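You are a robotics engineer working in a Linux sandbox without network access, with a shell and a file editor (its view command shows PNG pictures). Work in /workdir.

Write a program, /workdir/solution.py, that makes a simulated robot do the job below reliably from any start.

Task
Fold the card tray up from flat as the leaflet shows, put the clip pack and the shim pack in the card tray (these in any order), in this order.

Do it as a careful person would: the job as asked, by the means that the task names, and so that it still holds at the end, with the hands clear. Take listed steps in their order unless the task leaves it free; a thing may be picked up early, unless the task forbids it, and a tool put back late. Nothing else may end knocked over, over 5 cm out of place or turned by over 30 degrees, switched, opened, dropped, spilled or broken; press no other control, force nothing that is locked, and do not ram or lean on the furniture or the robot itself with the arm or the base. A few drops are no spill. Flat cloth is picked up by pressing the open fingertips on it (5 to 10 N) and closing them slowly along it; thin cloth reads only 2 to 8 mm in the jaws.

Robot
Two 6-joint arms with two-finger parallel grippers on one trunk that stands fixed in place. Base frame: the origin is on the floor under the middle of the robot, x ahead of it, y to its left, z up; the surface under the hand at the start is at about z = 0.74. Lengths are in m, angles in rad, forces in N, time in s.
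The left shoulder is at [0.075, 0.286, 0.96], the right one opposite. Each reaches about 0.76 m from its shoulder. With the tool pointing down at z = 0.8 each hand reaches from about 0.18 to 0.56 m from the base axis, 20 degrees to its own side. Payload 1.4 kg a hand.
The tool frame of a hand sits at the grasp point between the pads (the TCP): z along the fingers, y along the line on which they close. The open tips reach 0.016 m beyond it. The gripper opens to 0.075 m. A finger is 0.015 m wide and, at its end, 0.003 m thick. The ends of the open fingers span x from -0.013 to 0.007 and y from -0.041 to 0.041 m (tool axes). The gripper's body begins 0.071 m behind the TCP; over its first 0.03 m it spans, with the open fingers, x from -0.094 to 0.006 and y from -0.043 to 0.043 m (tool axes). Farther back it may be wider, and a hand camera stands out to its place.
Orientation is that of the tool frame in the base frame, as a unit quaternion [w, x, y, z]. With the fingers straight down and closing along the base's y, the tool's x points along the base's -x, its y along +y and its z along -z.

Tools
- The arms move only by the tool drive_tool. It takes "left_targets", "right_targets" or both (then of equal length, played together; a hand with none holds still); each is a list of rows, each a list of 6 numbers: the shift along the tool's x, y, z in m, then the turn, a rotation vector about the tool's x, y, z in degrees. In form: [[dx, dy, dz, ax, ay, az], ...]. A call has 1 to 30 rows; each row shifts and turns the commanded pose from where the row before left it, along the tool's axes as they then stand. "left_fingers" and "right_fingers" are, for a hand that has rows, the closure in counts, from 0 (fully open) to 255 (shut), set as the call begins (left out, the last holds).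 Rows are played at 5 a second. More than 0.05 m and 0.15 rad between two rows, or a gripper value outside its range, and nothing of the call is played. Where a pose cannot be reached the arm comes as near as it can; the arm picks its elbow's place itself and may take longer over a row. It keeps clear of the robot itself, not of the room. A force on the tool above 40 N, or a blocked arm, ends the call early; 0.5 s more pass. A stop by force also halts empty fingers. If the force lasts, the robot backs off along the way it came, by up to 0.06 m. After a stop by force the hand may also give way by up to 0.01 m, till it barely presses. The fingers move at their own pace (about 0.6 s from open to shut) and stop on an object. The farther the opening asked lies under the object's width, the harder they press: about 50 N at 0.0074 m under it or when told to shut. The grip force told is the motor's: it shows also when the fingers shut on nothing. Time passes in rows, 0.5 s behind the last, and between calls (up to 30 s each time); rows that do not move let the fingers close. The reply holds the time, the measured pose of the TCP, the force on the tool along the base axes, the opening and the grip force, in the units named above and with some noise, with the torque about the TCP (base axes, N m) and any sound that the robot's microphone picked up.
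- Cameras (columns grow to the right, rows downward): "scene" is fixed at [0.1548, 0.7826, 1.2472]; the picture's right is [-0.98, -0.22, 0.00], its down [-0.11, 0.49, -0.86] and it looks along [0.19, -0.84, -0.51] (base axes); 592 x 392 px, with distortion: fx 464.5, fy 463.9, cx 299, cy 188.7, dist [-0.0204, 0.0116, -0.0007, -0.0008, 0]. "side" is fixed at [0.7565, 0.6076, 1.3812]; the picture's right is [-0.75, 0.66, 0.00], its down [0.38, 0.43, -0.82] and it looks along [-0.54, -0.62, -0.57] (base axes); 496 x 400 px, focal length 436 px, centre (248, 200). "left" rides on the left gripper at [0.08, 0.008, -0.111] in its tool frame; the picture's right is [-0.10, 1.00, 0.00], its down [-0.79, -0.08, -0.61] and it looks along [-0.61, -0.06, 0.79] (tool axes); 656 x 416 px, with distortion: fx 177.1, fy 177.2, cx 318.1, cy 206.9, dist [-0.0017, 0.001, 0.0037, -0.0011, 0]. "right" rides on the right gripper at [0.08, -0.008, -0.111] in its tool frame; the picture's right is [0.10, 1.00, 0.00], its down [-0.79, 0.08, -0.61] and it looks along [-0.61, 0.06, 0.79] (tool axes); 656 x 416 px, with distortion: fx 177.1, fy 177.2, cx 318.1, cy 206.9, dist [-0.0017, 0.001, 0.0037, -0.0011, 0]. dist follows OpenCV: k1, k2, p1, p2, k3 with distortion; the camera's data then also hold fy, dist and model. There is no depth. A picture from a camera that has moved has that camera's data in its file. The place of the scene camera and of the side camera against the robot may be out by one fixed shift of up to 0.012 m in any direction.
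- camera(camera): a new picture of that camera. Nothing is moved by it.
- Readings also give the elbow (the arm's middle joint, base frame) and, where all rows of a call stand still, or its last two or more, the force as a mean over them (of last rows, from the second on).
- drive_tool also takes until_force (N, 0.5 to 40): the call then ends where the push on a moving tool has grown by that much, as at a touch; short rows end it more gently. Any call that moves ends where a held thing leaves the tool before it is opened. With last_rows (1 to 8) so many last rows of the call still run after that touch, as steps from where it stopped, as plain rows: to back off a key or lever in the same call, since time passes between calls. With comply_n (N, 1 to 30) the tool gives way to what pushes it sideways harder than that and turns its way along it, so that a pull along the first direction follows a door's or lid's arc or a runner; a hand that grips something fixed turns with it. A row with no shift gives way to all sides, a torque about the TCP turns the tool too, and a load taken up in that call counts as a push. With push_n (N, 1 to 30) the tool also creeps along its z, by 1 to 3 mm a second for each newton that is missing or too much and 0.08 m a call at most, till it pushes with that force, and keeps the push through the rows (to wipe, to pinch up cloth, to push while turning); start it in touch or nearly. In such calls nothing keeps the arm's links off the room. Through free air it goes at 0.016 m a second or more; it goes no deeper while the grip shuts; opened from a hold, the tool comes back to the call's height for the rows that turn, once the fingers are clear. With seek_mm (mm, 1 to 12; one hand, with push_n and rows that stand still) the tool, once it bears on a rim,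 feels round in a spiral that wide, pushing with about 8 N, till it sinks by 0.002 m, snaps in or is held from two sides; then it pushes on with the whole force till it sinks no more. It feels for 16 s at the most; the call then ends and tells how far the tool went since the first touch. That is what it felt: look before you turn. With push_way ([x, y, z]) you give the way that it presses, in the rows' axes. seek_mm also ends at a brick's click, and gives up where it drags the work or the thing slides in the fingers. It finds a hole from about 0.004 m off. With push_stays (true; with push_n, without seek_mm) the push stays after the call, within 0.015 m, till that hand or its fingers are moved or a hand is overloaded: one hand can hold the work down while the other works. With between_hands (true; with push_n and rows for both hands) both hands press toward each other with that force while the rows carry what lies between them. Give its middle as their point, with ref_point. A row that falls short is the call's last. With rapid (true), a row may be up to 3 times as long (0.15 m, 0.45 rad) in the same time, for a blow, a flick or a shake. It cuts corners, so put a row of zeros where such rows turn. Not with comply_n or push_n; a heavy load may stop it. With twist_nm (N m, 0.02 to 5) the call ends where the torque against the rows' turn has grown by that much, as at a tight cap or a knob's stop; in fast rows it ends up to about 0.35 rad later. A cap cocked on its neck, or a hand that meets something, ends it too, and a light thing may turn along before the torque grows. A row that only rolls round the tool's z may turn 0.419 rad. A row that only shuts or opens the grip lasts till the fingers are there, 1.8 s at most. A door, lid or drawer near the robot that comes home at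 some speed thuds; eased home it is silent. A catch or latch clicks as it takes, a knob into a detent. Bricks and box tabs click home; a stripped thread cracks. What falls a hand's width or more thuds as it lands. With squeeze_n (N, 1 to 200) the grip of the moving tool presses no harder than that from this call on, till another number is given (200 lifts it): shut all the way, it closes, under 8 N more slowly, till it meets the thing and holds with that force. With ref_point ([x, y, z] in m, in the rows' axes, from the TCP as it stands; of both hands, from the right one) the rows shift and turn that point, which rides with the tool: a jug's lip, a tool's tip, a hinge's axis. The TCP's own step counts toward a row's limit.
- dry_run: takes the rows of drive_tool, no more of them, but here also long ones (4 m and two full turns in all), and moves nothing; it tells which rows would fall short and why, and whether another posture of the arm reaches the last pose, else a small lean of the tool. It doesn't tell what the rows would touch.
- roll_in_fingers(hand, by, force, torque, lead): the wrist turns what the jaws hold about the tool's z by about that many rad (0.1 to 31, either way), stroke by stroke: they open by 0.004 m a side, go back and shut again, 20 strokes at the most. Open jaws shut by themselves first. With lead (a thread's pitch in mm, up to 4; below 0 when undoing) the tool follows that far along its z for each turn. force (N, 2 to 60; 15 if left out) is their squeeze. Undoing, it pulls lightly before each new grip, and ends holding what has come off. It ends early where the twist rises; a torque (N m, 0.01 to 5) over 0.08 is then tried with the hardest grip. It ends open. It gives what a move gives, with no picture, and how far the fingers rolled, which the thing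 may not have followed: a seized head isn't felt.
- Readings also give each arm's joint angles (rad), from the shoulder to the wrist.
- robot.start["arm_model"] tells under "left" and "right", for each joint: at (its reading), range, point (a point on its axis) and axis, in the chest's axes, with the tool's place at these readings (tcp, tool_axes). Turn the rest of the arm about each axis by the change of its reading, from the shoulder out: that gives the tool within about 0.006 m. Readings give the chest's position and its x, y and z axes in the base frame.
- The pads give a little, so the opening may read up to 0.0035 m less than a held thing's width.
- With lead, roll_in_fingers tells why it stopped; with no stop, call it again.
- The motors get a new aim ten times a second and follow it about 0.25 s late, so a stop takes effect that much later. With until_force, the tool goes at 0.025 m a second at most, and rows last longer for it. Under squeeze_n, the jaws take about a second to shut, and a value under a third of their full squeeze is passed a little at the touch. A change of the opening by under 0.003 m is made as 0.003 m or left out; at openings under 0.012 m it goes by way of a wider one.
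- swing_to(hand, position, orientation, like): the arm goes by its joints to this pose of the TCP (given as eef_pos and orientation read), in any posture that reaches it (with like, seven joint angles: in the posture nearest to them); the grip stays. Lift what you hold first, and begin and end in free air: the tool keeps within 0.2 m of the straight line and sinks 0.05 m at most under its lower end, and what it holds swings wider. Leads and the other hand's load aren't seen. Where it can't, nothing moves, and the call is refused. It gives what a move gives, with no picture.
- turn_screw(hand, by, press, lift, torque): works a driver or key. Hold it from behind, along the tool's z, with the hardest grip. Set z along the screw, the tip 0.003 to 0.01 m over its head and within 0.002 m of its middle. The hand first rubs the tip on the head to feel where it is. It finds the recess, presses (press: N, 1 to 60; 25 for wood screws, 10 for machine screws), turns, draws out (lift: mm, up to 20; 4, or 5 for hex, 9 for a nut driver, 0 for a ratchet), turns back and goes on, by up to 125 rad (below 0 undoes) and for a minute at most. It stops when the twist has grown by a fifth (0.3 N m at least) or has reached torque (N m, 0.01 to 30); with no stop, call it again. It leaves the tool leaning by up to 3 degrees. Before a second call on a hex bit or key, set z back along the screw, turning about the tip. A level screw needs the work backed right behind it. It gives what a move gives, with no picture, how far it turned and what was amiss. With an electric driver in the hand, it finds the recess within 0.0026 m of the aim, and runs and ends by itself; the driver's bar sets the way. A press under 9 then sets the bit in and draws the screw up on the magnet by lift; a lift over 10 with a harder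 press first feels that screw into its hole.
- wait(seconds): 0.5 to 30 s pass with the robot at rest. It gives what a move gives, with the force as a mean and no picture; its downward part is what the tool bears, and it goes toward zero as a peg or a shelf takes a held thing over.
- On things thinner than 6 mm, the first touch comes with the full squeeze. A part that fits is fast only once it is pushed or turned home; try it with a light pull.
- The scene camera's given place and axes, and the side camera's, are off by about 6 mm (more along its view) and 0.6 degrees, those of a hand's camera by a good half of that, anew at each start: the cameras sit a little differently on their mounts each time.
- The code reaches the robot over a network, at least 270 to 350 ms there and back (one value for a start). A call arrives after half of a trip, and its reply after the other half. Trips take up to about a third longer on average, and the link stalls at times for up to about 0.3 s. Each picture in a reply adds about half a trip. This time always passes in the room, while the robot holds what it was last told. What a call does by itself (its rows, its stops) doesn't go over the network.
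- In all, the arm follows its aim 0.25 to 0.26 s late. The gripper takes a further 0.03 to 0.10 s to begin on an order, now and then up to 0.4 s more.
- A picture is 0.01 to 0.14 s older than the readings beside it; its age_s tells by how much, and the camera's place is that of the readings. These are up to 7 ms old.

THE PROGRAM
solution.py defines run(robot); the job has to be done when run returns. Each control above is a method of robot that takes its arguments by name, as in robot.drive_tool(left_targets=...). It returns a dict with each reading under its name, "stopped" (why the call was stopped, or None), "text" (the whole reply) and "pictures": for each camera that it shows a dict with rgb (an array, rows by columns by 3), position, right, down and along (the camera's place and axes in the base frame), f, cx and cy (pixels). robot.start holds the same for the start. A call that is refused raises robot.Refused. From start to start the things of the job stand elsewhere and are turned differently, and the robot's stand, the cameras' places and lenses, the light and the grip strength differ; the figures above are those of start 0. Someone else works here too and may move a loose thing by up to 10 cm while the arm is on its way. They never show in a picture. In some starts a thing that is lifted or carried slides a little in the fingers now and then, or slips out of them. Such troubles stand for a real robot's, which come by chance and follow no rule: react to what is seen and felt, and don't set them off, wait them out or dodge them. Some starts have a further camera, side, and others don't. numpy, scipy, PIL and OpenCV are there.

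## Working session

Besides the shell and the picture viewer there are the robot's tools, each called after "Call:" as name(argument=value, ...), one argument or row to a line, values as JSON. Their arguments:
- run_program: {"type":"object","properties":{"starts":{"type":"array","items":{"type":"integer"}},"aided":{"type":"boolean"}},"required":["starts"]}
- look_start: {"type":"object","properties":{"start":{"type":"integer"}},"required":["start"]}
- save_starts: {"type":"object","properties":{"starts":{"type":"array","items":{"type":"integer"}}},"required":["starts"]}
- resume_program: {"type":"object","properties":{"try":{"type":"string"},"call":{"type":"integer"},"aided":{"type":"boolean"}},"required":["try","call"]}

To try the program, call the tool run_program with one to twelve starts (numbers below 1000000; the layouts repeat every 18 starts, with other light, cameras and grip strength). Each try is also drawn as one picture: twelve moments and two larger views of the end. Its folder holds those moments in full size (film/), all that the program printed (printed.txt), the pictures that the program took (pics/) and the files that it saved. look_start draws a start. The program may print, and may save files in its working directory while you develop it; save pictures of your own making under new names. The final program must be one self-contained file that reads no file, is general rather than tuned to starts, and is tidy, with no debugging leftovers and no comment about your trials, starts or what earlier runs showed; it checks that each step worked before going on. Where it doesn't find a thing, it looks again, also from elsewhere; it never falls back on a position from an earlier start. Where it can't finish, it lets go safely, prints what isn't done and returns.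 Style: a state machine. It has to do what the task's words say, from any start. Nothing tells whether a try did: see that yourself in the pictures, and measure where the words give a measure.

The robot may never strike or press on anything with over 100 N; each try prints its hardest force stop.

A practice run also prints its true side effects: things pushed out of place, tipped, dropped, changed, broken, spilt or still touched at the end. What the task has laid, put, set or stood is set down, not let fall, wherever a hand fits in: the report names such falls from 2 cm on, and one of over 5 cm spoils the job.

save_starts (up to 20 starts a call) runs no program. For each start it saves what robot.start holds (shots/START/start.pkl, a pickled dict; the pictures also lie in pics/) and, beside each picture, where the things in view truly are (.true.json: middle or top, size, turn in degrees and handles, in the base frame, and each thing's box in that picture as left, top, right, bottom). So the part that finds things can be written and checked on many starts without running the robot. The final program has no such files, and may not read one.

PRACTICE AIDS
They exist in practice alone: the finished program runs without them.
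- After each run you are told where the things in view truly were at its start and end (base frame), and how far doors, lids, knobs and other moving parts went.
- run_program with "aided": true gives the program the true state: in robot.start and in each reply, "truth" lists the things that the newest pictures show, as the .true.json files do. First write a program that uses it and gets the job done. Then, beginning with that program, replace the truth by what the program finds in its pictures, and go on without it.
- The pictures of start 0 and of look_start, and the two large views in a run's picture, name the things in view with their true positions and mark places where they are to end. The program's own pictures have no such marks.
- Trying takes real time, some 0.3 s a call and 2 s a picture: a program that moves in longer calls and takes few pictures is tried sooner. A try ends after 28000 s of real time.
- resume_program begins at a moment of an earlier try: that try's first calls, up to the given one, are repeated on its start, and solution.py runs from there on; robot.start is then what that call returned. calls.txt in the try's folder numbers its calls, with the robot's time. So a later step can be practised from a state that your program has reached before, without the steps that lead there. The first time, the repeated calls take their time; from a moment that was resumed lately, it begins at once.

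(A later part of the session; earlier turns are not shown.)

```bash
cd /workdir; cat p/g_job.py
```

```text
# ---------------------------------------------------------------- the job

# Poses (x, y, z, yaw, lean) of the left hand, mirrored for the right one.
SURVEY_POSES = ((330, 170, 935, 0, 0), (400, 200, 920, -25, 0), (380, 330, 925, -50, 20), (300, 330, 935, 35, 0))
SEARCH_POSES = ((440, 220, 900, -50, 0), (400, 350, 900, 20, 0), (250, 450, 940, 70, 0))
# Room that the blank and the hands need round the tray, as boxes of (lowest X, highest X, half length).
WORK_ROOM = ((-145, 145, 185), (-85, 85, 255), (-35, 55, 310))
ELBOW_ROOM = [(0, s * y, 0) for s in (1, -1) for y in (265, 350, 440)]
PATIENCE = dict(survey=8, search=6, inspect=90, decide=120, recover=14, centre=24, calibrate=3, park=5,
                tip_wall=9, raise_wall=6, fold_ears=5, lift_flap=7, roll_end=5, stow=10)


class Job:
    """The state machine. A state is a method's name and its arguments; the method gives the next state."""

    def __init__(self, robot):
        self.rig = Rig(robot)
        self.eyes = Eyes(self.rig)
        self.hands = Hands(self.rig, self.eyes)
        self.packs = {pack.name: pack for pack in the_packs()}
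        self.porter = Porter(self.rig, self.eyes, list(self.packs.values()))
        self.fixed_cameras = [name for name in robot.start['pictures'] if name not in HANDS]
        self.visits = collections.Counter()
        self.work = None
        self.calibrated = self.begun = False
        self.clicks, self.tipped = {1: 0, -1: 0}, {1: False, -1: False}
        self.state = ('survey',)

    def run(self):
        while self.state != ('done',):
            name, *arguments = self.state
            mark('%s%d' % (name, Dev.n))
            self.visits[self.state] += 1
            if self.visits[self.state] > PATIENCE[name]:
                return self.give_up()
            try:
                self.state = getattr(self, name)(*arguments)
            except Trouble as trouble:
                print('TROUBLE %s: %s' % (name.replace('_', ' '), trouble))
                self.state = ('recover',)
        self.hands.rest(*HANDS)
        print('* The tray is folded and both packs are in it.')

    # ---- what is known

    def locked(self, end):
        """Whether an end stands upright by itself after its tabs clicked, or after it was pressed home twice."""
        return self.eyes.angles['outer', end] > 78 and (self.clicks[end] > 1 or self.visits['roll_end', end] > 1)

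    def curl(self, end):
        return self.eyes.angles['top', end] + self.eyes.angles['inner', end]

    def take_as_locked(self, end):
        angles = self.eyes.angles
        angles.update(zip([(part, end) for part in FLAP], LOCKED))
        for side in (NEAR, FAR):
            angles['ear', side, end] = 90
            angles['wall', side] = min(angles['wall', side], 90)

    def stowed(self, pack):
        if pack.pose is None:
            return False
        return inside(1000 * apply(inv(self.rig.tray), pack.outline(pack.pose)), (-78, -114, -10), (78, 114, 55)).all()

    def in_the_way(self, pack, at, margin):
        points = 1000 * apply(inv(self.work), pack.outline(at, margin))
        return any(inside(points, (low, -half, -50), (high, half, 90)).any() for low, high, half in WORK_ROOM)

    def off_centre(self):
        """How far the tray is from the working place; under 1 is as near as dragging brings it."""
        x, y, _, _, _, yaw = to_six(inv(self.work) @ self.rig.tray)
        return max(abs(x) / 0.012, abs(y) / 0.02, abs(yaw) / 0.07)

    def next_fold(self):
        angles = self.eyes.angles
        for side in (NEAR, FAR):
            earless = max(angles['ear', side, end] for end in (1, -1)) < 25
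            if angles['wall', side] < 18:
                return 'tip_wall', side
            if angles['wall', side] < (75 if self.visits['raise_wall', side] < 3 else 65) and earless:
                return 'raise_wall', side
        for end in (1, -1):
            if angles['outer', end] < 35 and self.curl(end) < 45 and min(angles['ear', side, end] for side in (NEAR, FAR)) < 52:
                return 'fold_ears', end
        for end in (1, -1):
            if not self.locked(end):
                return ('lift_flap' if angles['outer', end] < 13 else 'roll_end'), end
        return None

    # ---- states that look

    def look_about(self, poses):
        """Pictures of both hand cameras from these poses and of the fixed ones, searched for the tray."""
        rig, views, seen = self.rig, [], False
        for x, y, z, yaw, lean in poses:
            rig.move({hand: tool((x, s * y, z), -s * yaw, 0, -lean) for hand, s in SIGN.items()}, 40, 0.13, gap=OPEN,
                     frame=BASE, free=True)
            views = views or [rig.view(name) for name in self.fixed_cameras]
            views += [rig.view(hand) for hand in HANDS]
            if seen or not self.eyes.flat() or self.eyes.find(views):
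                seen |= any([self.eyes.look(hand, view) for hand, view in zip(HANDS, views[-2:])])
        for pack in self.packs.values():
            pack.find(views)
            say('%s m%.0f %s' % (pack.name, pack.misfit, pk(pack)))
        return views[len(self.fixed_cameras):], seen

    def survey(self):
        self.rig.loosen(0.05)
        views, seen = self.look_about(SURVEY_POSES if self.visits['survey',] % 2 else SEARCH_POSES)
        if not seen:
            return 'survey',
        if self.work is None:
            x, y, _ = self.rig.tray[:3, 3]
            self.porter.bench = bench = Bench(views, self.rig.tray)
            self.work = bench.best_pose(np.clip(x - 0.07, 0.39, 0.41), np.clip(y, -0.02, 0.06), ELBOW_ROOM)
        return ('inspect' if self.begun else 'decide'),

    def search(self, name):
        self.look_about(SEARCH_POSES if self.visits['search', name] % 2 else SURVEY_POSES)
        return 'decide',

    def inspect(self):
        """See where the tray is, how far it is folded and where the packs are."""
        rig, views, good = self.rig, [], []
        rig.loosen()
        for hand in sorted(HANDS, key=lambda hand: np.allclose(rig.arms[hand].goal, REST[hand])):
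            s = SIGN[hand]
            self.hands.rest(OTHER[hand])
            for T, gap in ((tool((-15, s * 60, 100), 0, -s * 8), 0), (tool((0, s * 95, 110), -s * 90, -s * 5), OPEN)):
                rig.move({hand: T}, 35, 0.13, gap=gap, frame=self.work, free=True)
                views.append(rig.view(hand))
                if self.eyes.look(hand, views[-1]):
                    good.append(views[-1])
        if len(good) < 2:
            return 'survey',
        if self.begun:
            self.eyes.measure(good)
        report(self, good)
        for end in filter(self.locked, (1, -1)):
            self.take_as_locked(end)
        for pack in self.packs.values():
            pack.find(views)
        return 'decide',

    def decide(self):
        fold = self.next_fold()
        for name, pack in self.packs.items():
            if fold and pack.pose is not None and self.visits['park', name] < PATIENCE['park']:
                if self.in_the_way(pack, pack.pose, -12 if self.begun else 0):
                    return 'park', name
        if self.off_centre() > (3 if not fold else 1.8 if self.calibrated else 1.3):
            if self.visits['centre',] < PATIENCE['centre'] and not self.eyes.loaded:
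                return 'centre',
        if not self.calibrated:
            return 'calibrate',
        if fold:
            self.begun = True
            return fold
        for name, pack in self.packs.items():
            if not self.stowed(pack):
                return ('search' if pack.pose is None else 'stow'), name
        return 'done',

    # ---- states that get ready

    def centre(self):
        self.hands.rest(*HANDS)
        self.hands.drag(self.work)
        self.hands.rest(*HANDS)
        return ('inspect' if self.begun else 'decide'),

    def calibrate(self):
        self.hands.rest(*HANDS)
        for hand in HANDS:
            self.hands.calibrate(hand)
        self.calibrated = True
        return 'inspect',

    def park(self, name):
        pack, porter = self.packs[name], self.porter
        self.hands.rest(*HANDS)
        plan = porter.plan(pack, lambda hand: porter.bench_spots(
            hand, pack, lambda spot: not self.in_the_way(pack, spot, 18)))
        if plan and porter.take(plan[0], pack, plan[1]):
            hand, grip, spot = plan
            spot[2, 3] = pack.pose[2, 3]
            porter.carry(hand, pack, spot @ grip)
            porter.set_down(hand, pack, spot @ grip)
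            pack.pose = spot
            pack.find([self.rig.view(hand)])
        self.hands.rest(*HANDS)
        return 'decide',

    # ---- states that fold

    def wall_hand(self):
        return 'left' if self.work[1, 3] >= 0 else 'right'

    def tip_wall(self, side):
        hand, flat = self.wall_hand(), self.eyes.angles['wall', side] < 4
        self.hands.rest(OTHER[hand])
        self.hands.pinch_wall(hand, side, (12, 22) if flat else (14, 28, 42))
        self.eyes.angles['wall', side] = 8 if flat else 28
        return 'inspect',

    def raise_wall(self, side):
        hand = self.wall_hand()
        with self.hands.holding(OTHER[hand], *((14, 56, -10, -3) if side == NEAR else (-25, 56, -17, 3))):
            self.hands.raise_wall(hand, side, self.eyes.angles['wall', side], 150)
        self.eyes.angles['wall', side] = 80
        return 'inspect',

    def fold_ears(self, end):
        hand, angles = HAND_AT[end], self.eyes.angles
        with self.hands.holding(OTHER[hand], -5, 45):
            for side in (FAR, NEAR):
                if angles['ear', side, end] < 52:
                    self.hands.fold_ear(hand, side)
                    angles['ear', side, end] = 76
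        return 'inspect',

    def lift_flap(self, end):
        hand, angles = HAND_AT[end], self.eyes.angles
        with self.hands.holding(OTHER[hand], -15, 60):
            if not self.tipped[end] and self.curl(end) < 18:
                self.tipped[end] = any(self.hands.pinch_flap(hand) for _ in range(2))
            if self.tipped[end] or self.curl(end) >= 18:
                self.hands.raise_flap(hand)
                self.tipped[end] = False
                angles.update({('outer', end): 22, ('inner', end): max(9, angles['inner', end])})
        return 'inspect',

    def roll_end(self, end):
        hand = HAND_AT[end]
        self.hands.rest(hand)
        self.hands.hold(OTHER[hand], -15, 60)
        self.clicks[end] += self.hands.roll_end(hand, self.curl(end) > 60)
        self.take_as_locked(end)
        self.hands.rest(hand)
        return 'inspect',

    # ---- states that fill the tray

    def stow(self, name):
        pack, porter, rig = self.packs[name], self.porter, self.rig
        self.hands.rest(*HANDS)
        plan = porter.plan(pack, lambda hand: porter.tray_spots(hand, pack))
        if plan is None:
            porter.slide(pack)
            return 'decide',
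        hand, grip, spot = plan
        if not porter.take(hand, pack, grip):
            return 'decide',
        place = inv(rig.tray) @ spot
        self.eyes.loaded = True
        porter.carry(hand, pack, spot @ grip)
        self.eyes.look(hand)
        porter.set_down(hand, pack, rig.tray @ place @ grip)
        pack.pose = None
        return 'inspect',

    # ---- states for trouble

    def let_go(self):
        self.porter.put_back()
        for hand in sorted(HANDS, key=lambda hand: -self.rig.arms[hand].now()[2, 3]):
            with contextlib.suppress(Trouble):
                self.hands.withdraw(hand)

    def recover(self):
        self.let_go()
        return ('inspect' if self.calibrated else 'survey'),

    def give_up(self):
        self.let_go()
        open_points = ['the tray is not folded'] if self.work is None or self.next_fold() else []
        open_points += ['the %s is not in the tray' % name for name, pack in self.packs.items() if not self.stowed(pack)]
        print('* Not done: %s.' % '; '.join(open_points or ['the result could not be checked']))


def run(robot):
    Job(robot).run()
```

```bash
cd /workdir; cat p/f_ops.py
```

```text
# ---------------------------------------------------------------- what the hands do

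BASE = pose()
HOVER = 86
REST = {hand: tool((310, s * 300, 900), -s * 20) for hand, s in SIGN.items()}


class Crease:
    """Poses of a hand whose jaws close across a crease, given by its inner fingertip.

    out runs outwards from the crease and up from the base (mm); tilt raises the outer finger.
    """

    def __init__(self, outwards, point, yaw, leans):
        self.frame = pose(Rz(outwards), np.array(point) / 1000)
        self.yaw, self.leans = yaw, leans

    @classmethod
    def of_wall(cls, hand, side, along, leans):
        s = SIGN[hand]
        return cls(90 - 90 * side, (side * WALL_CREASE, s * along, 0), -90 * s * side, -s * side * np.array(leans))

    @classmethod
    def of_end(cls, hand):
        s = SIGN[hand]
        return cls(90 * s, (-10, 0, 0), -90 * s, (0, 0))

    def finger(self, gap):
        return np.array((0.004, np.sign(self.yaw) * gap / 2000, TIP[2]))

    def pose(self, out, up, tilt, gap):
        lean = np.interp(tilt, (0, 42), self.leans)
        return self.frame @ tool((out, 0, up), self.yaw, lean, -tilt, self.finger(gap))

    def where(self, T, gap):
        return 1000 * apply(inv(self.frame) @ T, self.finger(gap))[[0, 2]]


class Hands:
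    """The single moves of the job. Each begins and ends with the hands above the tray."""

    def __init__(self, rig, eyes):
        self.rig, self.eyes = rig, eyes

    def gap(self, hand):
        return self.rig.arms[hand].gap

    def rest(self, *hands):
        ways = {hand: REST[hand] for hand in hands if not np.allclose(self.rig.arms[hand].goal, REST[hand])}
        if ways:
            self.rig.move(ways, 40, 0.13, frame=BASE, free=True)

    def withdraw(self, hand):
        """Let go of the card, and go straight up and to rest from wherever the hand has got to."""
        rig, arm = self.rig, self.rig.arms[hand]
        arm.relax()
        height = 1000 * (TABLE - apply(arm.goal, TIP)[2]) + 100
        with contextlib.suppress(Trouble):
            rig.move({hand: arm.goal}, frame=BASE, gap=max(arm.gap + 12, 40), still=3)
            rig.move({hand: raised(arm.goal, max(height, 10))}, 15, frame=BASE)
        rig.swing(hand, REST[hand])

    def hover(self, hand, T, gap):
        """Go to a pose above the tray, and see that the tray is still there."""
        rig = self.rig
        rig.move({hand: T}, 35, 0.13, gap=gap, free=True)
        before = rig.tray
        self.eyes.look(hand)
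        moved = to_six(inv(before) @ rig.tray)
        if np.linalg.norm(moved[:3]) > 0.03 or abs(moved[5]) > 0.2:
            raise Trouble('the tray has moved')
        rig.move({hand: T}, free=True)

    def reach(self, hand, crease, out, up, tilt, width, press=None, finger=None, **options):
        """Put the inner fingertip of jaws that are `width` apart at a place by the crease."""
        self.rig.move({hand: crease.pose(out, up, tilt, width)}, push=None if press is None else (0, 0, -press),
                      at=crease.finger(width if finger is None else finger), **options)

    def hold(self, hand, x, y, ry=-10, brace=0):
        """Press the base onto the table with the closed fingers."""
        T = tool((x, SIGN[hand] * y, -1), 0, -SIGN[hand] * 15, ry)
        self.hover(hand, raised(T, HOVER), 0)
        self.rig.move({hand: raised(T, 10)}, 20, free=True)
        self.rig.move({hand: T}, 3, push=(0, 0, -4))
        self.rig.move({hand: T}, push=(brace, 0, -18), still=1)
        self.rig.loosen(0.005)

    @contextlib.contextmanager
    def holding(self, hand, *place):
        """Hold the tray down with this hand while the other one works."""
        self.rest(OTHER[hand])
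        self.hold(hand, *place)
        yield
        self.rest(OTHER[hand])
        self.lift(hand)

    def lift(self, hand, height=HOVER):
        T = self.rig.aimed(hand)
        self.rig.move({hand: raised(T, 4)}, 1, push=(0, 0, 0))
        self.rig.move({hand: raised(T, height)}, 20)

    def drag(self, target):
        """Slide the tray towards the target with a closed finger of each hand pressed on it."""
        rig = self.rig
        way = to_six(inv(rig.tray) @ target)
        way = from_six(way / max(1, np.linalg.norm(way[:3]) / 0.15, abs(way[5]) / 0.45))
        touch = self.drag_points(way)
        before = rig.tray
        rig.move({hand: raised(T, HOVER) for hand, T in touch.items()}, 35, 0.13, gap=0, free=True)
        for hand in HANDS:
            self.eyes.look(hand)
        if np.linalg.norm(rig.tray[:3, 3] - before[:3, 3]) > 0.025:
            return
        rig.move({hand: raised(T, 12) for hand, T in touch.items()}, 15, free=True)
        rig.move(touch, 3, push=(0, 0, -6), still=1)
        start = [apply(rig.arms[hand].now(), TIP) for hand in HANDS]
        shifts = {hand: apply(way @ T, TIP) - apply(T, TIP) for hand, T in touch.items()}
        pulls = {hand: 3 * shift / max(np.linalg.norm(shift), 0.006) - (0, 0, 6) for hand, shift in shifts.items()}
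        touch = {hand: way @ T for hand, T in touch.items()}
        rig.move(touch, 10, 0.05, push=pulls, still=2)
        end = [apply(rig.arms[hand].now(), TIP) for hand in HANDS]
        rig.move(touch, push=(0, 0, -5), still=1)
        rig.move({hand: raised(T, 12) for hand, T in touch.items()}, 4, push=(0, 0, 0))
        rig.move({hand: raised(T, HOVER) for hand, T in touch.items()}, 20, free=True)
        start, end = (flat_pose(*(a + b)[:2] / 2, np.degrees(np.arctan2(*(a - b)[1::-1]))) for a, b in (start, end))
        rig.tray = end @ inv(start) @ rig.tray
        rig.loosen()
        for hand in HANDS:
            self.eyes.look(hand)

    def drag_points(self, way):
        """For each hand, a pose on the card that it can follow all the way."""
        rig = self.rig
        if self.eyes.flat():
            options = list(itertools.product((130, 70, 10), (-10, -25, 0, -38), (0, -50, 50, -100, 100), (0, 45, 80)))
        else:
            options = list(itertools.product((84,), (-10, -20, -30), (-15, -35), (0,)))
        good = {hand: [] for hand in HANDS}
        for y, ry, x, yaw in options:
            for hand, s in SIGN.items():
                T = tool((x, s * y, -1), -s * yaw, -s * 15, ry)
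                if rig.arms[hand].fits(*[rig.tray @ A @ raised(T, z) for A in (BASE, way) for z in (0, HOVER)]):
                    good[hand].append(T)
                    for other in good[OTHER[hand]]:
                        if apart(T, other) > 0.04:
                            return {hand: T, OTHER[hand]: other}
        raise Trouble('the tray is out of reach')

    def calibrate(self, hand):
        """Look at the blank from poses like those of the work to come."""
        s = SIGN[hand]
        for x, y, z, yaw, lean, ry in ((-10, 200, 55, 0, 45, 0), (-10, 190, 35, 0, 0, 0), (0, 140, 50, 90, 35, 0),
                                       (-90, 70, 35, 90, 10, 0), (80, 70, 40, 90, 20, -15),
                                       (-15, 50, 40, 0, 15, -15), (0, 50, 70, 10, 5, 0)):
            T = tool((x, s * y, z), -s * yaw, -s * lean, ry)
            if self.rig.arms[hand].fits(self.rig.tray @ T):
                self.rig.move({hand: T}, 35, 0.13, gap=OPEN, free=True)
                self.eyes.look(hand)
        self.rest(hand)

    def pinch_wall(self, hand, side, tilts):
        """Press beside the crease with one finger and tip the flat wall up by its edge with the other."""
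        rig, crease = self.rig, Crease.of_wall(hand, side, 70, (10, 0) if side == FAR else (10, 30))
        self.hover(hand, crease.pose(-7, HOVER, 8, OPEN), OPEN)
        self.hover(hand, crease.pose(-7, 40, 0, OPEN), OPEN)
        rig.move({hand: crease.pose(-7, 9, -3, OPEN)}, 15, free=True)
        self.reach(hand, crease, -7, -1, -3, OPEN, 4, 0, step=3)
        self.reach(hand, crease, -7, -1, -3, OPEN, 24, 30, still=1)
        self.reach(hand, crease, -7, -1, -3, OPEN, gap=0, squeeze_n=18, still=1)
        say('pinch', hand)
        out, tilt = min(0, 60 - self.gap(hand)), 0
        for step in tilts:
            if self.gap(hand) < 52:
                break
            out, tilt = min(0, 60 - self.gap(hand)), step
            self.reach(hand, crease, out, -1, tilt, self.gap(hand) + 2, np.interp(tilt, (15, 42), (24, 17)),
                       turn=0.04, gap=0, squeeze_n=18 + tilt / 100)
            say('lift%d' % tilt, hand)
        if self.gap(hand) > 48:
            rig.wait(6)
        self.reach(hand, crease, out, 1, tilt, self.gap(hand) + 2, 0, gap=OPEN, still=2)
        rig.move({hand: [crease.pose(out - 6, up, max(8, 0.6 * tilt), OPEN) for up in (30, HOVER)]}, 15)

    def raise_wall(self, hand, side, start, top):
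        """Push a slanting wall up by its edge and far down into the tray, so that it springs back to upright."""
        rig, crease, radius = self.rig, Crease.of_wall(hand, side, 62, (22, 22)), 46
        low = max(0, WALL_HEIGHT * sind(start) - 28)

        def stage(angle, clear=0):
            up = np.interp(angle, (start, 50, 90), (low + 1, max(low + 1, 24), 38)) if start < 50 else 36
            tilt, gap = np.interp(angle, (60, 90, 115, 150), (0, 14, 14, 0)), np.interp(angle, (50, 90), (OPEN, 40))
            out = WALL_HEIGHT * cosd(angle) + 1.5 + (WALL_HEIGHT * sind(angle) - up) * sind(tilt)
            if angle > 100:
                out, up = radius * cosd(angle) + 1.5, radius * sind(angle) - 1.5 * cosd(angle) - 1.5
            return crease.pose(out + clear, up, tilt, -gap), gap

        def force(angle):
            size = min(10 * (angle - max(start, angle / 2)), 620) / (radius if angle > 100 else WALL_HEIGHT)
            return np.array([-side * max(3, 0.6 * size * sind(angle)), 0, size * cosd(angle)])

        beside, gap = stage(start, 18)
        self.hover(hand, raised(beside, HOVER - low), gap)
        rig.move({hand: raised(beside, 10)}, 20, free=True)
        rig.move({hand: beside}, 3, still=1)
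        say('beside', hand)
        for angle in [start] + [a for a in (35, 50, 70, 90, 115, top) if a > start + 5]:
            T, gap = stage(angle)
            rig.move({hand: T}, 5, 0.06, gap=gap, push=force(angle), at=crease.finger(-gap), still=1)
            say('up%d' % angle, hand)
        rig.wait(3)
        rig.move({hand: stage(115)[0]}, 10, push=force(90))
        rig.move({hand: [crease.pose(out, up, 0, -gap) for out, up in ((8, 44), (24, 50), (26, HOVER))]}, 12,
                 push=(0, 0, 0))

    def fold_ear(self, hand, side):
        """Sweep an ear round into the tray and pinch it back against its wall, so that it springs back to square."""
        rig, slant = self.rig, 14 if side == NEAR else 5

        def at(x, y, tilt=0, up=24, gap=OPEN):
            return Crease.of_wall(hand, side, y, (40, 40)).pose(x - WALL_CREASE, up, tilt, gap)

        rig.move({hand: at(112, 149, -slant, HOVER, 0)}, 35, 0.13, gap=0, free=True)
        rig.move({hand: at(112, 149, -slant, gap=0)}, 20, free=True)
        rig.move({hand: at(70, 150, -slant, gap=30)}, 12, gap=30)
        rig.move({hand: [at(42, 146, -slant), at(32, 137, -slant), at(29, 122, -slant / 2), at(29, 92), at(33, 70)]},
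                 12, gap=OPEN, still=1)
        say('swept', hand)
        rig.move({hand: at(57, 70, gap=12)}, gap=12, squeeze_n=28, still=5)
        say('ear', hand)
        rig.move({hand: at(31, 70)}, gap=OPEN, still=2)
        rig.move({hand: [at(27, 88), at(24, 112), at(24, 130, 0, 50), at(25, 140, 0, HOVER)]}, 13, free=True)

    def pinch_flap(self, hand):
        """Tip the inner wall of a flat end flap up, enough for a finger to get under it."""
        rig, crease = self.rig, Crease.of_end(hand)
        self.hover(hand, crease.pose(INNER_CREASE - 3, 72, 0, OPEN), OPEN)
        rig.move({hand: crease.pose(INNER_CREASE - 3, 10, -3, OPEN)}, 20, free=True)
        self.reach(hand, crease, INNER_CREASE - 3, -1, -3, OPEN, 3, 0, step=3)
        self.reach(hand, crease, INNER_CREASE - 26, -1, -3, OPEN, 3, 0, step=5, still=1)
        self.reach(hand, crease, INNER_CREASE - 18, -1, -3, OPEN, 24, 30, still=1)
        self.reach(hand, crease, INNER_CREASE - 18, -1, -3, OPEN, gap=0, squeeze_n=14, still=1)
        say('pinch', hand)
        out = FLAP_END - 2 - self.gap(hand)
        for tilt in (9, 17, 26):
            self.reach(hand, crease, out, -1, tilt, self.gap(hand) + 2, np.interp(tilt, (15, 42), (24, 17)),
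                       turn=0.04, gap=0, squeeze_n=14 + tilt / 100)
        say('lift', hand)
        rig.wait(4)
        held = self.gap(hand) > 40
        self.reach(hand, crease, out + 3, 1, 26, self.gap(hand) + 2, 0, gap=OPEN, still=2)
        rig.move({hand: [crease.pose(out + 6, 30, 15, OPEN), crease.pose(out + 10, 70, 0, OPEN)]}, 15, free=True)
        return held

    def raise_flap(self, hand):
        """Slide one finger under the edge of the end flap and swing the flap up."""
        rig, crease, gap = self.rig, Crease.of_end(hand), 50

        def at(out, up):
            return crease.pose(out, up, -47, -gap)

        rig.move({hand: at(259, 55)}, gap=gap, free=True)
        rig.move({hand: at(256, 9)}, 15, free=True)
        rig.move({hand: at(252, -1)}, 4, push=(0, 0, -2), at=crease.finger(-gap))
        rig.move({hand: at(208, -1)}, 8, at=crease.finger(-gap))
        say('p0', hand)
        rig.move({hand: [at(OUTER_CREASE + 104 * cosd(a), 104 * sind(a)) for a in (10, 25, 45, 70)]}, 10, push=(0, 0, 0))
        say('p1', hand)
        rig.move({hand: [at(190, 80), at(235, 80), at(250, 95)]}, 15, free=True)

    def roll(self, hand, *stages):
        """Stages of (out, up, lean, gap, pull inwards, press down) for the inner fingertip at an end."""
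        crease = Crease.of_end(hand)
        for out, up, lean, gap, pull, press in stages:
            self.rig.move({hand: crease.pose(out, up, -lean, gap)}, 8, 0.06, gap=gap,
                          push=(0, -SIGN[hand] * pull, -press), at=crease.finger(gap), still=1)
            say('roll', hand)

    def grip_wall(self, hand, side, tilt):
        """Take a long wall between the jaws and stand it `tilt` past upright."""
        def at(x, z, ry=0):
            return tool((side * x, SIGN[hand] * 62, z), -SIGN[hand] * 90, -SIGN[hand] * 25, side * ry)

        self.rig.loosen(0.01)
        self.hover(hand, at(76, 90), 62)
        self.rig.move({hand: at(74, 24)}, free=True)
        self.rig.move({hand: at(67.2 - 0.3 * tilt, 24, -tilt)}, gap=0, squeeze_n=60, still=3)
        say('grip', hand)

    def release_wall(self, hand):
        self.rig.move({hand: self.rig.aimed(hand)}, push=(0, 0, 0), gap=45, still=3)
        self.rig.move({hand: raised(self.rig.aimed(hand), 68)}, 20)

    def roll_end(self, hand, curled):
        """Roll the raised flap over the ears and press its tabs home; gives the number of clicks heard.

        The other hand, which holds the tray down at first, squares the long walls meanwhile.
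        """
        rig, other, crease = self.rig, OTHER[hand], Crease.of_end(hand)
        if curled:
            rig.move({hand: crease.pose(170, 110, -46, 60)}, gap=60, free=True)
            rig.move({hand: crease.pose(160, 76, -46, 60)}, 15, free=True)
            self.roll(hand, (110, 80, 46, 60, 0, 0), (82, 86, 46, 60, 3, 0), (70, 86, 40, 60, 5, 0), (60, 80, 25, 60, 3, 3))
        else:
            rig.move({hand: crease.pose(250, 95, -46, 8)}, gap=8, free=True)
            rig.move({hand: [crease.pose(out, up, -46, 8) for out, up in ((254, 40), (242, 21), (218, 21))]}, 12, free=True)
            self.roll(hand, (207, 45, 46, 16, 0, 0), (180, 67, 46, 30, 0, 0), (146, 78, 46, 30, 1, 0),
                      (112, 86, 46, 30, 3, 0), (96, 85, 46, 30, 5, 2), (85, 79, 36, 36, 5, 6), (81, 73, 26, 40, 3, 8),
                      (60, 80, 25, 60, 3, 3))
        say('r1', hand)
        self.eyes.angles.update({('outer', SIGN[hand]): 92, ('top', SIGN[hand]): 45, ('inner', SIGN[hand]): 25})
        self.lift(other, 90)
        self.grip_wall(other, NEAR, 4)
        self.release_wall(other)
        self.grip_wall(other, FAR, -1)
        rig.move({other: rig.aimed(other)}, push=(0, 0, -10), still=2)
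        mark('gripped' + hand)
        self.roll(hand, (54, 62, 10, 60, 3, 5), (56, 45, 0, 57, 3, 6), (63, 31, 0, 49, 2, 6), (75, 24, 0, 36, 1, 6))
        say('r2', hand)
        rig.clicks = 0
        for press in (12, 17):
            self.reach(hand, crease, 104, 19, 0, 0, 7, gap=0, step=12, still=4)
            say('shut', hand)
            self.reach(hand, crease, 101, 19, 0, 9, 5, 0, gap=0, squeeze_n=6, still=4)
            for up, force in ((16, press - 3), (12, press), (9, press + 2)):
                if rig.clicks < 2:
                    self.reach(hand, crease, 101, up, 0, 9, force, 0, still=3)
                    say('slide', hand)
            if rig.clicks > 1:
                break
        self.reach(hand, crease, 101, 16, 0, 9, 0, still=2)
        self.reach(hand, crease, 90, 16, 0, 30, gap=30, still=4)
        self.reach(hand, crease, 82, HOVER, 0, 46, gap=46, step=15)
        self.release_wall(other)
        return rig.clicks
```

```bash
cd /workdir; cat p/d_rig.py; cat p/b_tray.py
```

```text
# ---------------------------------------------------------------- the robot

STIFFNESS = np.array([80, 80, 80, 10, 10, 10.0])
FRICTION_LAG = np.array([0.005, 0.023, 0.015, 0.015, 0.013, 0.012])
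LINK_WEIGHTS = np.array([1.5, 1.2, 1.3])[:, None] * [0, 0, -9.8]
# Spread of an arm's errors: joint zeros, flange (shift, turn), shoulder (shift, turn), sag, play.
ARM_SPREAD = np.r_[0.02, 0.025, 0.025, 0.03, 0.03, 0.04, [0.004] * 3, [0.02] * 3, [0.005] * 3, [0.012] * 3,
                   0.004, 0.006, 0.012, 0.004, 0.002, 0.002, 0.003, 0.003, 0.003]
ARM_DRIFT = np.r_[[0.001] * 3, [0.002] * 3, np.zeros(21)]
FINGER_ENDS = np.array([[0.006, 0.0392, 0.0155], [0.006, -0.0392, 0.0155]])

HAND_CORNERS = np.array([(x, side * y, z) for side in (1, -1) for x, y, z in (
    (0, 0.04, 0.016), (-0.098, 0.045, -0.06), (0.007, 0.045, -0.06), (0.1, 0.022, -0.098), (0.105, 0.022, -0.15),
    (-0.06, 0.04, -0.17))])
TRUNK = np.array([[-0.1, -0.455, 0.7], [0.174, 0.455, 0.875]])


def hand_points(gap=OPEN):
    """Points along the edges of a hand whose jaws stand gap mm apart, in the tool's frame."""
    edges = [((-98, 45, -72), (7, 45, -72)), ((7, 22, -98), (105, 22, -98)), ((-60, 40, -170), (30, 40, -170))]
    for bulge in (0, 1):
        tip, waist, root = (gap / 2 + bulge * thickness for thickness in (3, 11, 20))
        edges += [((6, tip, 16), (7, root, -58)), ((0, tip, 16), (-40, waist, -19)),
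                  ((-40, waist, -19), (-98, root, -50))]
    points = np.vstack([np.linspace(a, b, 11) for a, b in edges]) / 1000
    return np.vstack([points, points * (1, -1, 1)])


def inside(points, low, high):
    return ((points > low) & (points < high)).all(-1)


def apart(a, b):
    """Room between two hands at the poses a and b, along the line between them."""
    way = a[:3, 3] - b[:3, 3]
    way /= np.linalg.norm(way)
    return (apply(a, HAND_CORNERS) @ way).min() - (apply(b, HAND_CORNERS) @ way).max()


class Arm:
    """One soft arm: what it reads, what it was told, and how its true pose differs from both."""

    def __init__(self, hand, start):
        self.hand = hand
        self.kin = Kinematics(start['arm_model'][hand], np.array(start['chest position']))
        self.errors = np.zeros(len(ARM_SPREAD))
        self.lag = np.array([0.85 * FRICTION_LAG, -0.85 * FRICTION_LAG])
        self.sightings = ([], [])
        self.fingers = np.eye(4)
        self.read(start)
        self.mount = inv(View(start['pictures'][hand]).pose) @ self.reading
        self.command = self.reading
        self.relax()

    def read(self, reply):
        self.reading = pose(Rotation.from_quat(np.roll(reply[self.hand + '_orientation'], -1)).as_matrix(),
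                            reply[self.hand + '_eef_pos'])
        self.q = self.kin.inverse(self.reading, np.array(reply[self.hand + '_joint angles'])[self.kin.MOVING])[0]
        self.gap = 1000 * reply[self.hand + '_grip_width']

    def relax(self):
        """Take the present pose as the goal, with no push."""
        self.goal, self.aim = self.now(), self.q
        self.way, self.push = np.zeros(6), np.zeros(6)

    def flange(self, q, errors, strain=0):
        """The tool's pose as its camera's mount has it, for joint readings q and these errors."""
        _, axes, points = self.kin.chain(q)
        masses = np.array([(points[1] + points[2]) / 2, (points[2] + points[3]) / 2, points[5]])
        dq = errors[:6] + errors[21:] * strain
        for j in (1, 2, 3):
            dq[j] += errors[17 + j] * axes[j] @ np.cross(masses[j - 1:] - points[j], LINK_WEIGHTS[j - 1:]).sum(0)
        middle = pose(p=(0.35, 0, 0.8))
        return middle @ from_six(errors[12:18]) @ inv(middle) @ self.kin.forward(q + dq) @ from_six(errors[6:12])

    def strain(self):
        return np.tanh((self.kin.inverse(self.command, self.q)[0] - self.q) / 0.005)

    def now(self):
        return self.flange(self.q, self.errors, self.strain()) @ self.fingers

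    def solve(self, T, q, margin=0.05):
        """Joint readings that truly put the fingertip at T, and the turn (rad) it had to give up for that."""
        tip = pose(p=TIP)
        for _ in range(2):
            goal = self.kin.forward(q) @ inv(self.flange(q, self.errors) @ self.fingers) @ T
            q, shift, turn = self.kin.inverse(goal, q, margin)
            if shift > 0.001:
                for _ in range(2):
                    offset = self.kin.forward(q)[:3, :3] @ tip[:3, 3]
                    q, shift, turn = self.kin.inverse(pose(goal[:3, :3], apply(goal, TIP) - offset), q, margin, 0.02)
        return q, (turn if shift < 0.003 else np.inf)

    def plan(self, path, push=None):
        """Commanded poses for a true path; they lead by the joints' lag and by what it takes to push."""
        before, out = self.push, []
        push = before if push is None else push
        aim, way = self.aim, self.way
        ramp = max(min(len(path), 4), int(np.ceil(np.linalg.norm((push - before)[:3]) / 4.5)))
        for i, T in enumerate(path + path[-1:] * (ramp - len(path))):
            q, turn = self.solve(T, aim)
            if turn > 0.17:
                raise Trouble('the %s hand cannot reach' % self.hand)
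            aim, way = q, np.clip(way + (q - aim) / 0.003, -1, 1)
            wrench = before + (push - before) * min(1, (i + 1) / ramp)
            lead = np.abs(way) * np.where(way > 0, *self.lag) + self.kin.jacobian(q)[1].T @ wrench / STIFFNESS
            out.append(self.kin.forward(np.clip(q + lead, *self.kin.limits.T)))
        self.goal, self.aim, self.way, self.push = path[-1], aim, way, push
        return out

    def fits(self, *poses):
        """Whether the hand reaches all these poses with ease and stays clear of the trunk."""
        if any(inside(apply(T, hand_points(50)), *TRUNK).any() for T in poses):
            return False
        q = self.aim
        for T in poses:
            q, turn = self.solve(T, q, 0.11)
            if turn > 0.01:
                return False
        return True

    def learn_lag(self):
        """After a move through free air, what is left of the way is the joints' lag."""
        rest = np.clip(self.aim - self.q, -0.04, 0.04)
        self.lag += 0.6 * rest * np.array([self.way > 0.9, self.way < -0.9])

    def sight_fingers(self, view):
        """Find the open fingers' ends in a picture, and from them the fingers' place against the camera."""
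        if self.gap < OPEN - 1:
            return
        for end, found in zip(FINGER_ENDS, self.sightings):
            guess, behind = view.project(apply(self.mount, [end, end - (0.003, 0, 0.01)]))
            pixel = find_fingertip(view, guess, (guess - behind) / np.linalg.norm(guess - behind))
            if pixel is not None:
                found.append(pixel)
        if all(self.sightings):
            pixels = [np.median(found, 0) for found in self.sightings]

            def misfit(six):
                seen = view.project(apply(self.mount @ from_six(six), FINGER_ENDS))
                return np.r_[(seen - pixels).ravel() / 0.3, six[:3] / 0.003, six[3:] / 0.006]
            self.fingers = from_six(least_squares(misfit, np.zeros(6), x_scale=0.003).x)


class Rig:
    """Both arms and the tray's pose, estimated together from the hand cameras' pictures."""

    def __init__(self, robot):
        self.robot = robot
        self.arms = {hand: Arm(hand, robot.start) for hand in HANDS}
        self.tray = np.eye(4)
        self.spread = np.diag(np.r_[0.05, 0.05, 0.2, ARM_SPREAD, ARM_SPREAD] ** 2)
        self.clicks = 0

    def take(self, reply):
        for arm in self.arms.values():
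            arm.read(reply)
        self.clicks += sum(line.count('click') for line in reply['text'].splitlines() if 'heard' in line)
        return reply

    def swing(self, hand, T):
        """Go to a pose by the joints, after which the arm's commanded pose is known again."""
        arm = self.arms[hand]
        quaternion = np.roll(Rotation.from_matrix(T[:3, :3]).as_quat(), 1)
        like = np.insert(arm.kin.inverse(T, arm.kin.zero)[0], 2, 0)
        try:
            reply = self.take(self.robot.swing_to(hand=hand, position=T[:3, 3].tolist(),
                                                  orientation=quaternion.tolist(), like=like.tolist()))
        except self.robot.Refused as refusal:
            raise Trouble(str(refusal))
        arm.command = arm.reading if reply['stopped'] else T
        arm.relax()

    def wait(self, seconds):
        self.take(self.robot.wait(seconds=seconds))

    def view(self, camera):
        """A new picture; a hand camera's pose is corrected for the arm's errors."""
        view = View(self.robot.camera(camera=camera)['pictures'][camera])
        if camera in HANDS:
            arm = self.arms[camera]
            arm.q = arm.kin.inverse(view.pose @ arm.mount, arm.q)[0]
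            view.pose = self.camera_pose(camera)
        return view

    def camera_pose(self, hand):
        arm = self.arms[hand]
        return arm.flange(arm.q, arm.errors, arm.strain()) @ inv(arm.mount)

    def here(self, hand):
        """The tool's true pose in the tray's frame."""
        return inv(self.tray) @ self.arms[hand].now()

    def aimed(self, hand):
        """The tool's goal in the tray's frame."""
        return inv(self.tray) @ self.arms[hand].goal

    def loosen(self, by=0.03):
        """The tray may have moved by about this much."""
        self.spread[:3, :3] += np.diag([by, by, 6 * by]) ** 2

    def fuse(self, hand, seen, information):
        """Kalman update with the tray's pose as seen by this hand's camera; False if it cannot be right."""
        arm, n = self.arms[hand], len(ARM_SPREAD)
        first = 3 + n * HANDS.index(hand)
        columns = np.r_[0:3, first:first + n]
        strain = arm.strain()

        def moved(change):
            return pose(rot([0, 0, change[2]]) @ self.tray[:3, :3], self.tray[:3, 3] + [change[0], change[1], 0])

        def expect(change):
            return arm.mount @ inv(arm.flange(arm.q, arm.errors + change[3:], strain)) @ moved(change)

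        self.spread[columns[3:], columns[3:]] += ARM_DRIFT ** 2
        noise = 6 * np.linalg.inv(information) + np.diag([0.0007] * 3 + [0.0035] * 3) ** 2
        change, J = np.zeros(len(self.spread)), np.zeros((6, len(self.spread)))
        for _ in range(3):
            base = to_six(inv(seen) @ expect(change[columns]))
            J[:, columns] = np.array([to_six(inv(seen) @ expect(change[columns] + 1e-5 * unit)) - base
                                      for unit in np.eye(len(columns))]).T / 1e-5
            surprise = J @ change - base
            doubt = np.linalg.inv(J @ self.spread @ J.T + noise)
            gain = self.spread @ J.T @ doubt
            change = gain @ surprise
        self.surprise = surprise @ doubt @ surprise
        if self.surprise > 30:
            return False
        self.spread = self.spread - gain @ J @ self.spread
        self.tray = moved(change)
        for i, name in enumerate(HANDS):
            self.arms[name].errors = self.arms[name].errors + change[3 + n * i:3 + n * (i + 1)]
        return True

    def move(self, ways, step=25, turn=0.1, gap=None, push=None, at=TIP, still=0, free=False, frame=None, **options):
        """Move hands through poses of the frame (the tray's by default), step mm a row.

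        gap is the jaws' opening in mm, push the force at the tool's point `at` once it is there.
        With free, the move ends in free air and teaches the arm's lag.
        """
        frame = self.tray if frame is None else frame
        paths = {}
        for hand, way in ways.items():
            arm = self.arms[hand]
            way = [frame @ T for T in np.reshape(way, (-1, 4, 4))]
            wrench = None
            if push is not None:
                force = frame[:3, :3] @ np.array(push[hand] if isinstance(push, dict) else push, float)
                wrench = np.r_[force, np.cross(way[-1][:3, :3] @ np.array(at), force)]
            path = arm.plan(interpolate(arm.goal, way, step / 1000, turn), wrench)
            paths[hand] = path + path[-1:] * (still + 2 * free)
        if gap is not None:
            options.update({hand + '_fingers': int(np.clip(255 * (1 - gap / OPEN), 0, 255)) for hand in ways})
            options.setdefault('squeeze_n', 200)
        self.play(paths, options)
        for hand in ways if free else ():
            self.arms[hand].learn_lag()

    def play(self, paths, options):
        """Play commanded poses; after a grip that lost its touch the rest of them is still played."""
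        for _ in range(12):
            rows = {}
            for hand in paths:
                paths[hand] = interpolate(self.arms[hand].command, paths[hand], 0.049, 0.145)
            count = min(30, max(map(len, paths.values())))
            for hand, path in paths.items():
                arm = self.arms[hand]
                poses = [arm.command] + (path + path[-1:] * count)[:count]
                steps = [to_six(inv(a) @ b) for a, b in zip(poses, poses[1:])]
                rows[hand + '_targets'] = [np.r_[s[:3], np.degrees(s[3:])].tolist() for s in steps]
            try:
                reply = self.take(self.robot.drive_tool(**rows, **options))
            except self.robot.Refused as refusal:
                raise Trouble(str(refusal))
            stopped = reply['stopped'] or ('out of reach' if 'out of reach' in reply['text'] else None)
            for hand, path in paths.items():
                arm = self.arms[hand]
                arm.command = arm.reading if stopped else path[min(count, len(path)) - 1]
            if stopped and 'held thing' not in stopped:
                raise Trouble(stopped)
            if stopped:
                words = stopped.split()
                count = int(words[words.index('row') + 1]) - 1 if 'row' in words else count - 1
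            if all(len(path) <= count for path in paths.values()):
                return
            paths = {hand: path[min(count, len(path) - 1):] for hand, path in paths.items()}


# ---------------------------------------------------------------- the tray's blank

WALL_CREASE, WALL_HEIGHT = 66.5, 61.5
EAR_CREASE = 105.0
OUTER_CREASE, TOP_CREASE, INNER_CREASE, FLAP_END = 108.2, 171.3, 178.0, 237.3
FLAP = ('outer', 'top', 'inner')
FOLDS = ([('wall', side) for side in (NEAR, FAR)]
         + [('ear', side, end) for side in (NEAR, FAR) for end in (1, -1)]
         + [(part, end) for end in (1, -1) for part in FLAP])
FLAT = dict.fromkeys(FOLDS, 0.0)
LOCKED = (90, 81, 98)
FLAP_SHAPES = ((0, 0, 0), (0, 0, 10), (22, 0, 9), (40, 10, 10), (55, 35, 25), (52, 34, 68), (75, 60, 85), LOCKED)


def hinge(R, x, y):
    """The turn R about the point (x, y) of the blank's middle plane."""
    point = np.array([x / 1000, y / 1000, -CARD / 2])
    return pose(R, point - R @ point)


def panels(angles):
    """Corners (m) of every panel at these fold angles. A panel's crease joins its last and first corner."""
    def corners(T, outline):
        return apply(T, np.c_[np.array(outline) / 1000, np.full(len(outline), -CARD / 2)])

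    def strip(T, end, near, far, near_half, far_half):
        return corners(T, [(-near_half, end * near), (-far_half, end * far), (far_half, end * far),
                           (near_half, end * near)])

    out = {'base': strip(np.eye(4), 1, -OUTER_CREASE, OUTER_CREASE, WALL_CREASE, WALL_CREASE)}
    for side in (NEAR, FAR):
        T = hinge(Ry(-side * angles['wall', side]), side * WALL_CREASE, 0)
        rim = WALL_CREASE + WALL_HEIGHT
        out['wall', side] = corners(T, [(side * x, y * EAR_CREASE) for x, y in
                                        ((WALL_CREASE, -1), (rim, -1), (rim, 1), (WALL_CREASE, 1))])
        for end in (1, -1):
            ear = [(126.3, EAR_CREASE), (123, 141.5), (110.6, 165.5), (71, 165.5), (70, EAR_CREASE)]
            out['ear', side, end] = corners(T @ hinge(Rx(end * angles['ear', side, end]), 0, end * EAR_CREASE),
                                            [(side * x, end * y) for x, y in ear])
    for end in (1, -1):
        T = np.eye(4)
        for part, near, far, halves in (('outer', OUTER_CREASE, TOP_CREASE, (67.7, 67.7)),
                                        ('top', TOP_CREASE, INNER_CREASE, (64.2, 64.2)),
                                        ('inner', INNER_CREASE, FLAP_END, (64.2, 61))):
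            T = T @ hinge(Rx(end * angles[part, end]), 0, end * near)
            out[part, end] = strip(T, end, near, far, *halves)
    return out


def slabs(angles):
    """The panels with the card's thickness."""
    out = []
    for corners in panels(angles).values():
        normal = np.cross(corners[1] - corners[0], corners[-1] - corners[0])
        normal *= CARD / 3 / np.linalg.norm(normal)
        out.append(np.vstack([corners + normal, corners - normal]))
    return out


def draw_blank():
    """The flat blank at 1 px/mm, rows along Y: 1 on bare card, 0 on the table, the slots and the printed frame."""
    half, fine = np.array([150, 260]), 8
    picture = np.zeros((2 * half[::-1] + 1) * fine, np.float32)

    def pixels(points):
        return [np.round((np.array(points) + half) * fine + (fine - 1) / 2).astype(np.int32)]

    for corners in panels(FLAT).values():
        cv2.fillPoly(picture, pixels(corners[:, :2] * 1000), 1)
    frame = []
    for sx, sy in ((1, 1), (-1, 1), (-1, -1), (1, -1)):
        for y0, y1, x0, x1, value in ((98.7, 103.3, 21.3, 49, 0), (237, 240.5, 25, 45, 1)):
            cv2.fillPoly(picture, pixels(np.array([(x0, y0), (x0, y1), (x1, y1), (x1, y0)]) * (sx, sy)), value)
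        frame += [(sx * (46.4 + 6 * cosd(a)), sy * (79.2 + 6 * sind(a))) for a in np.linspace(0, 90, 6)[::sx * sy]]
    cv2.polylines(picture, pixels(frame), True, 0, int(1.6 * fine))
    return cv2.resize(picture, None, fx=1 / fine, fy=1 / fine, interpolation=cv2.INTER_AREA)
```

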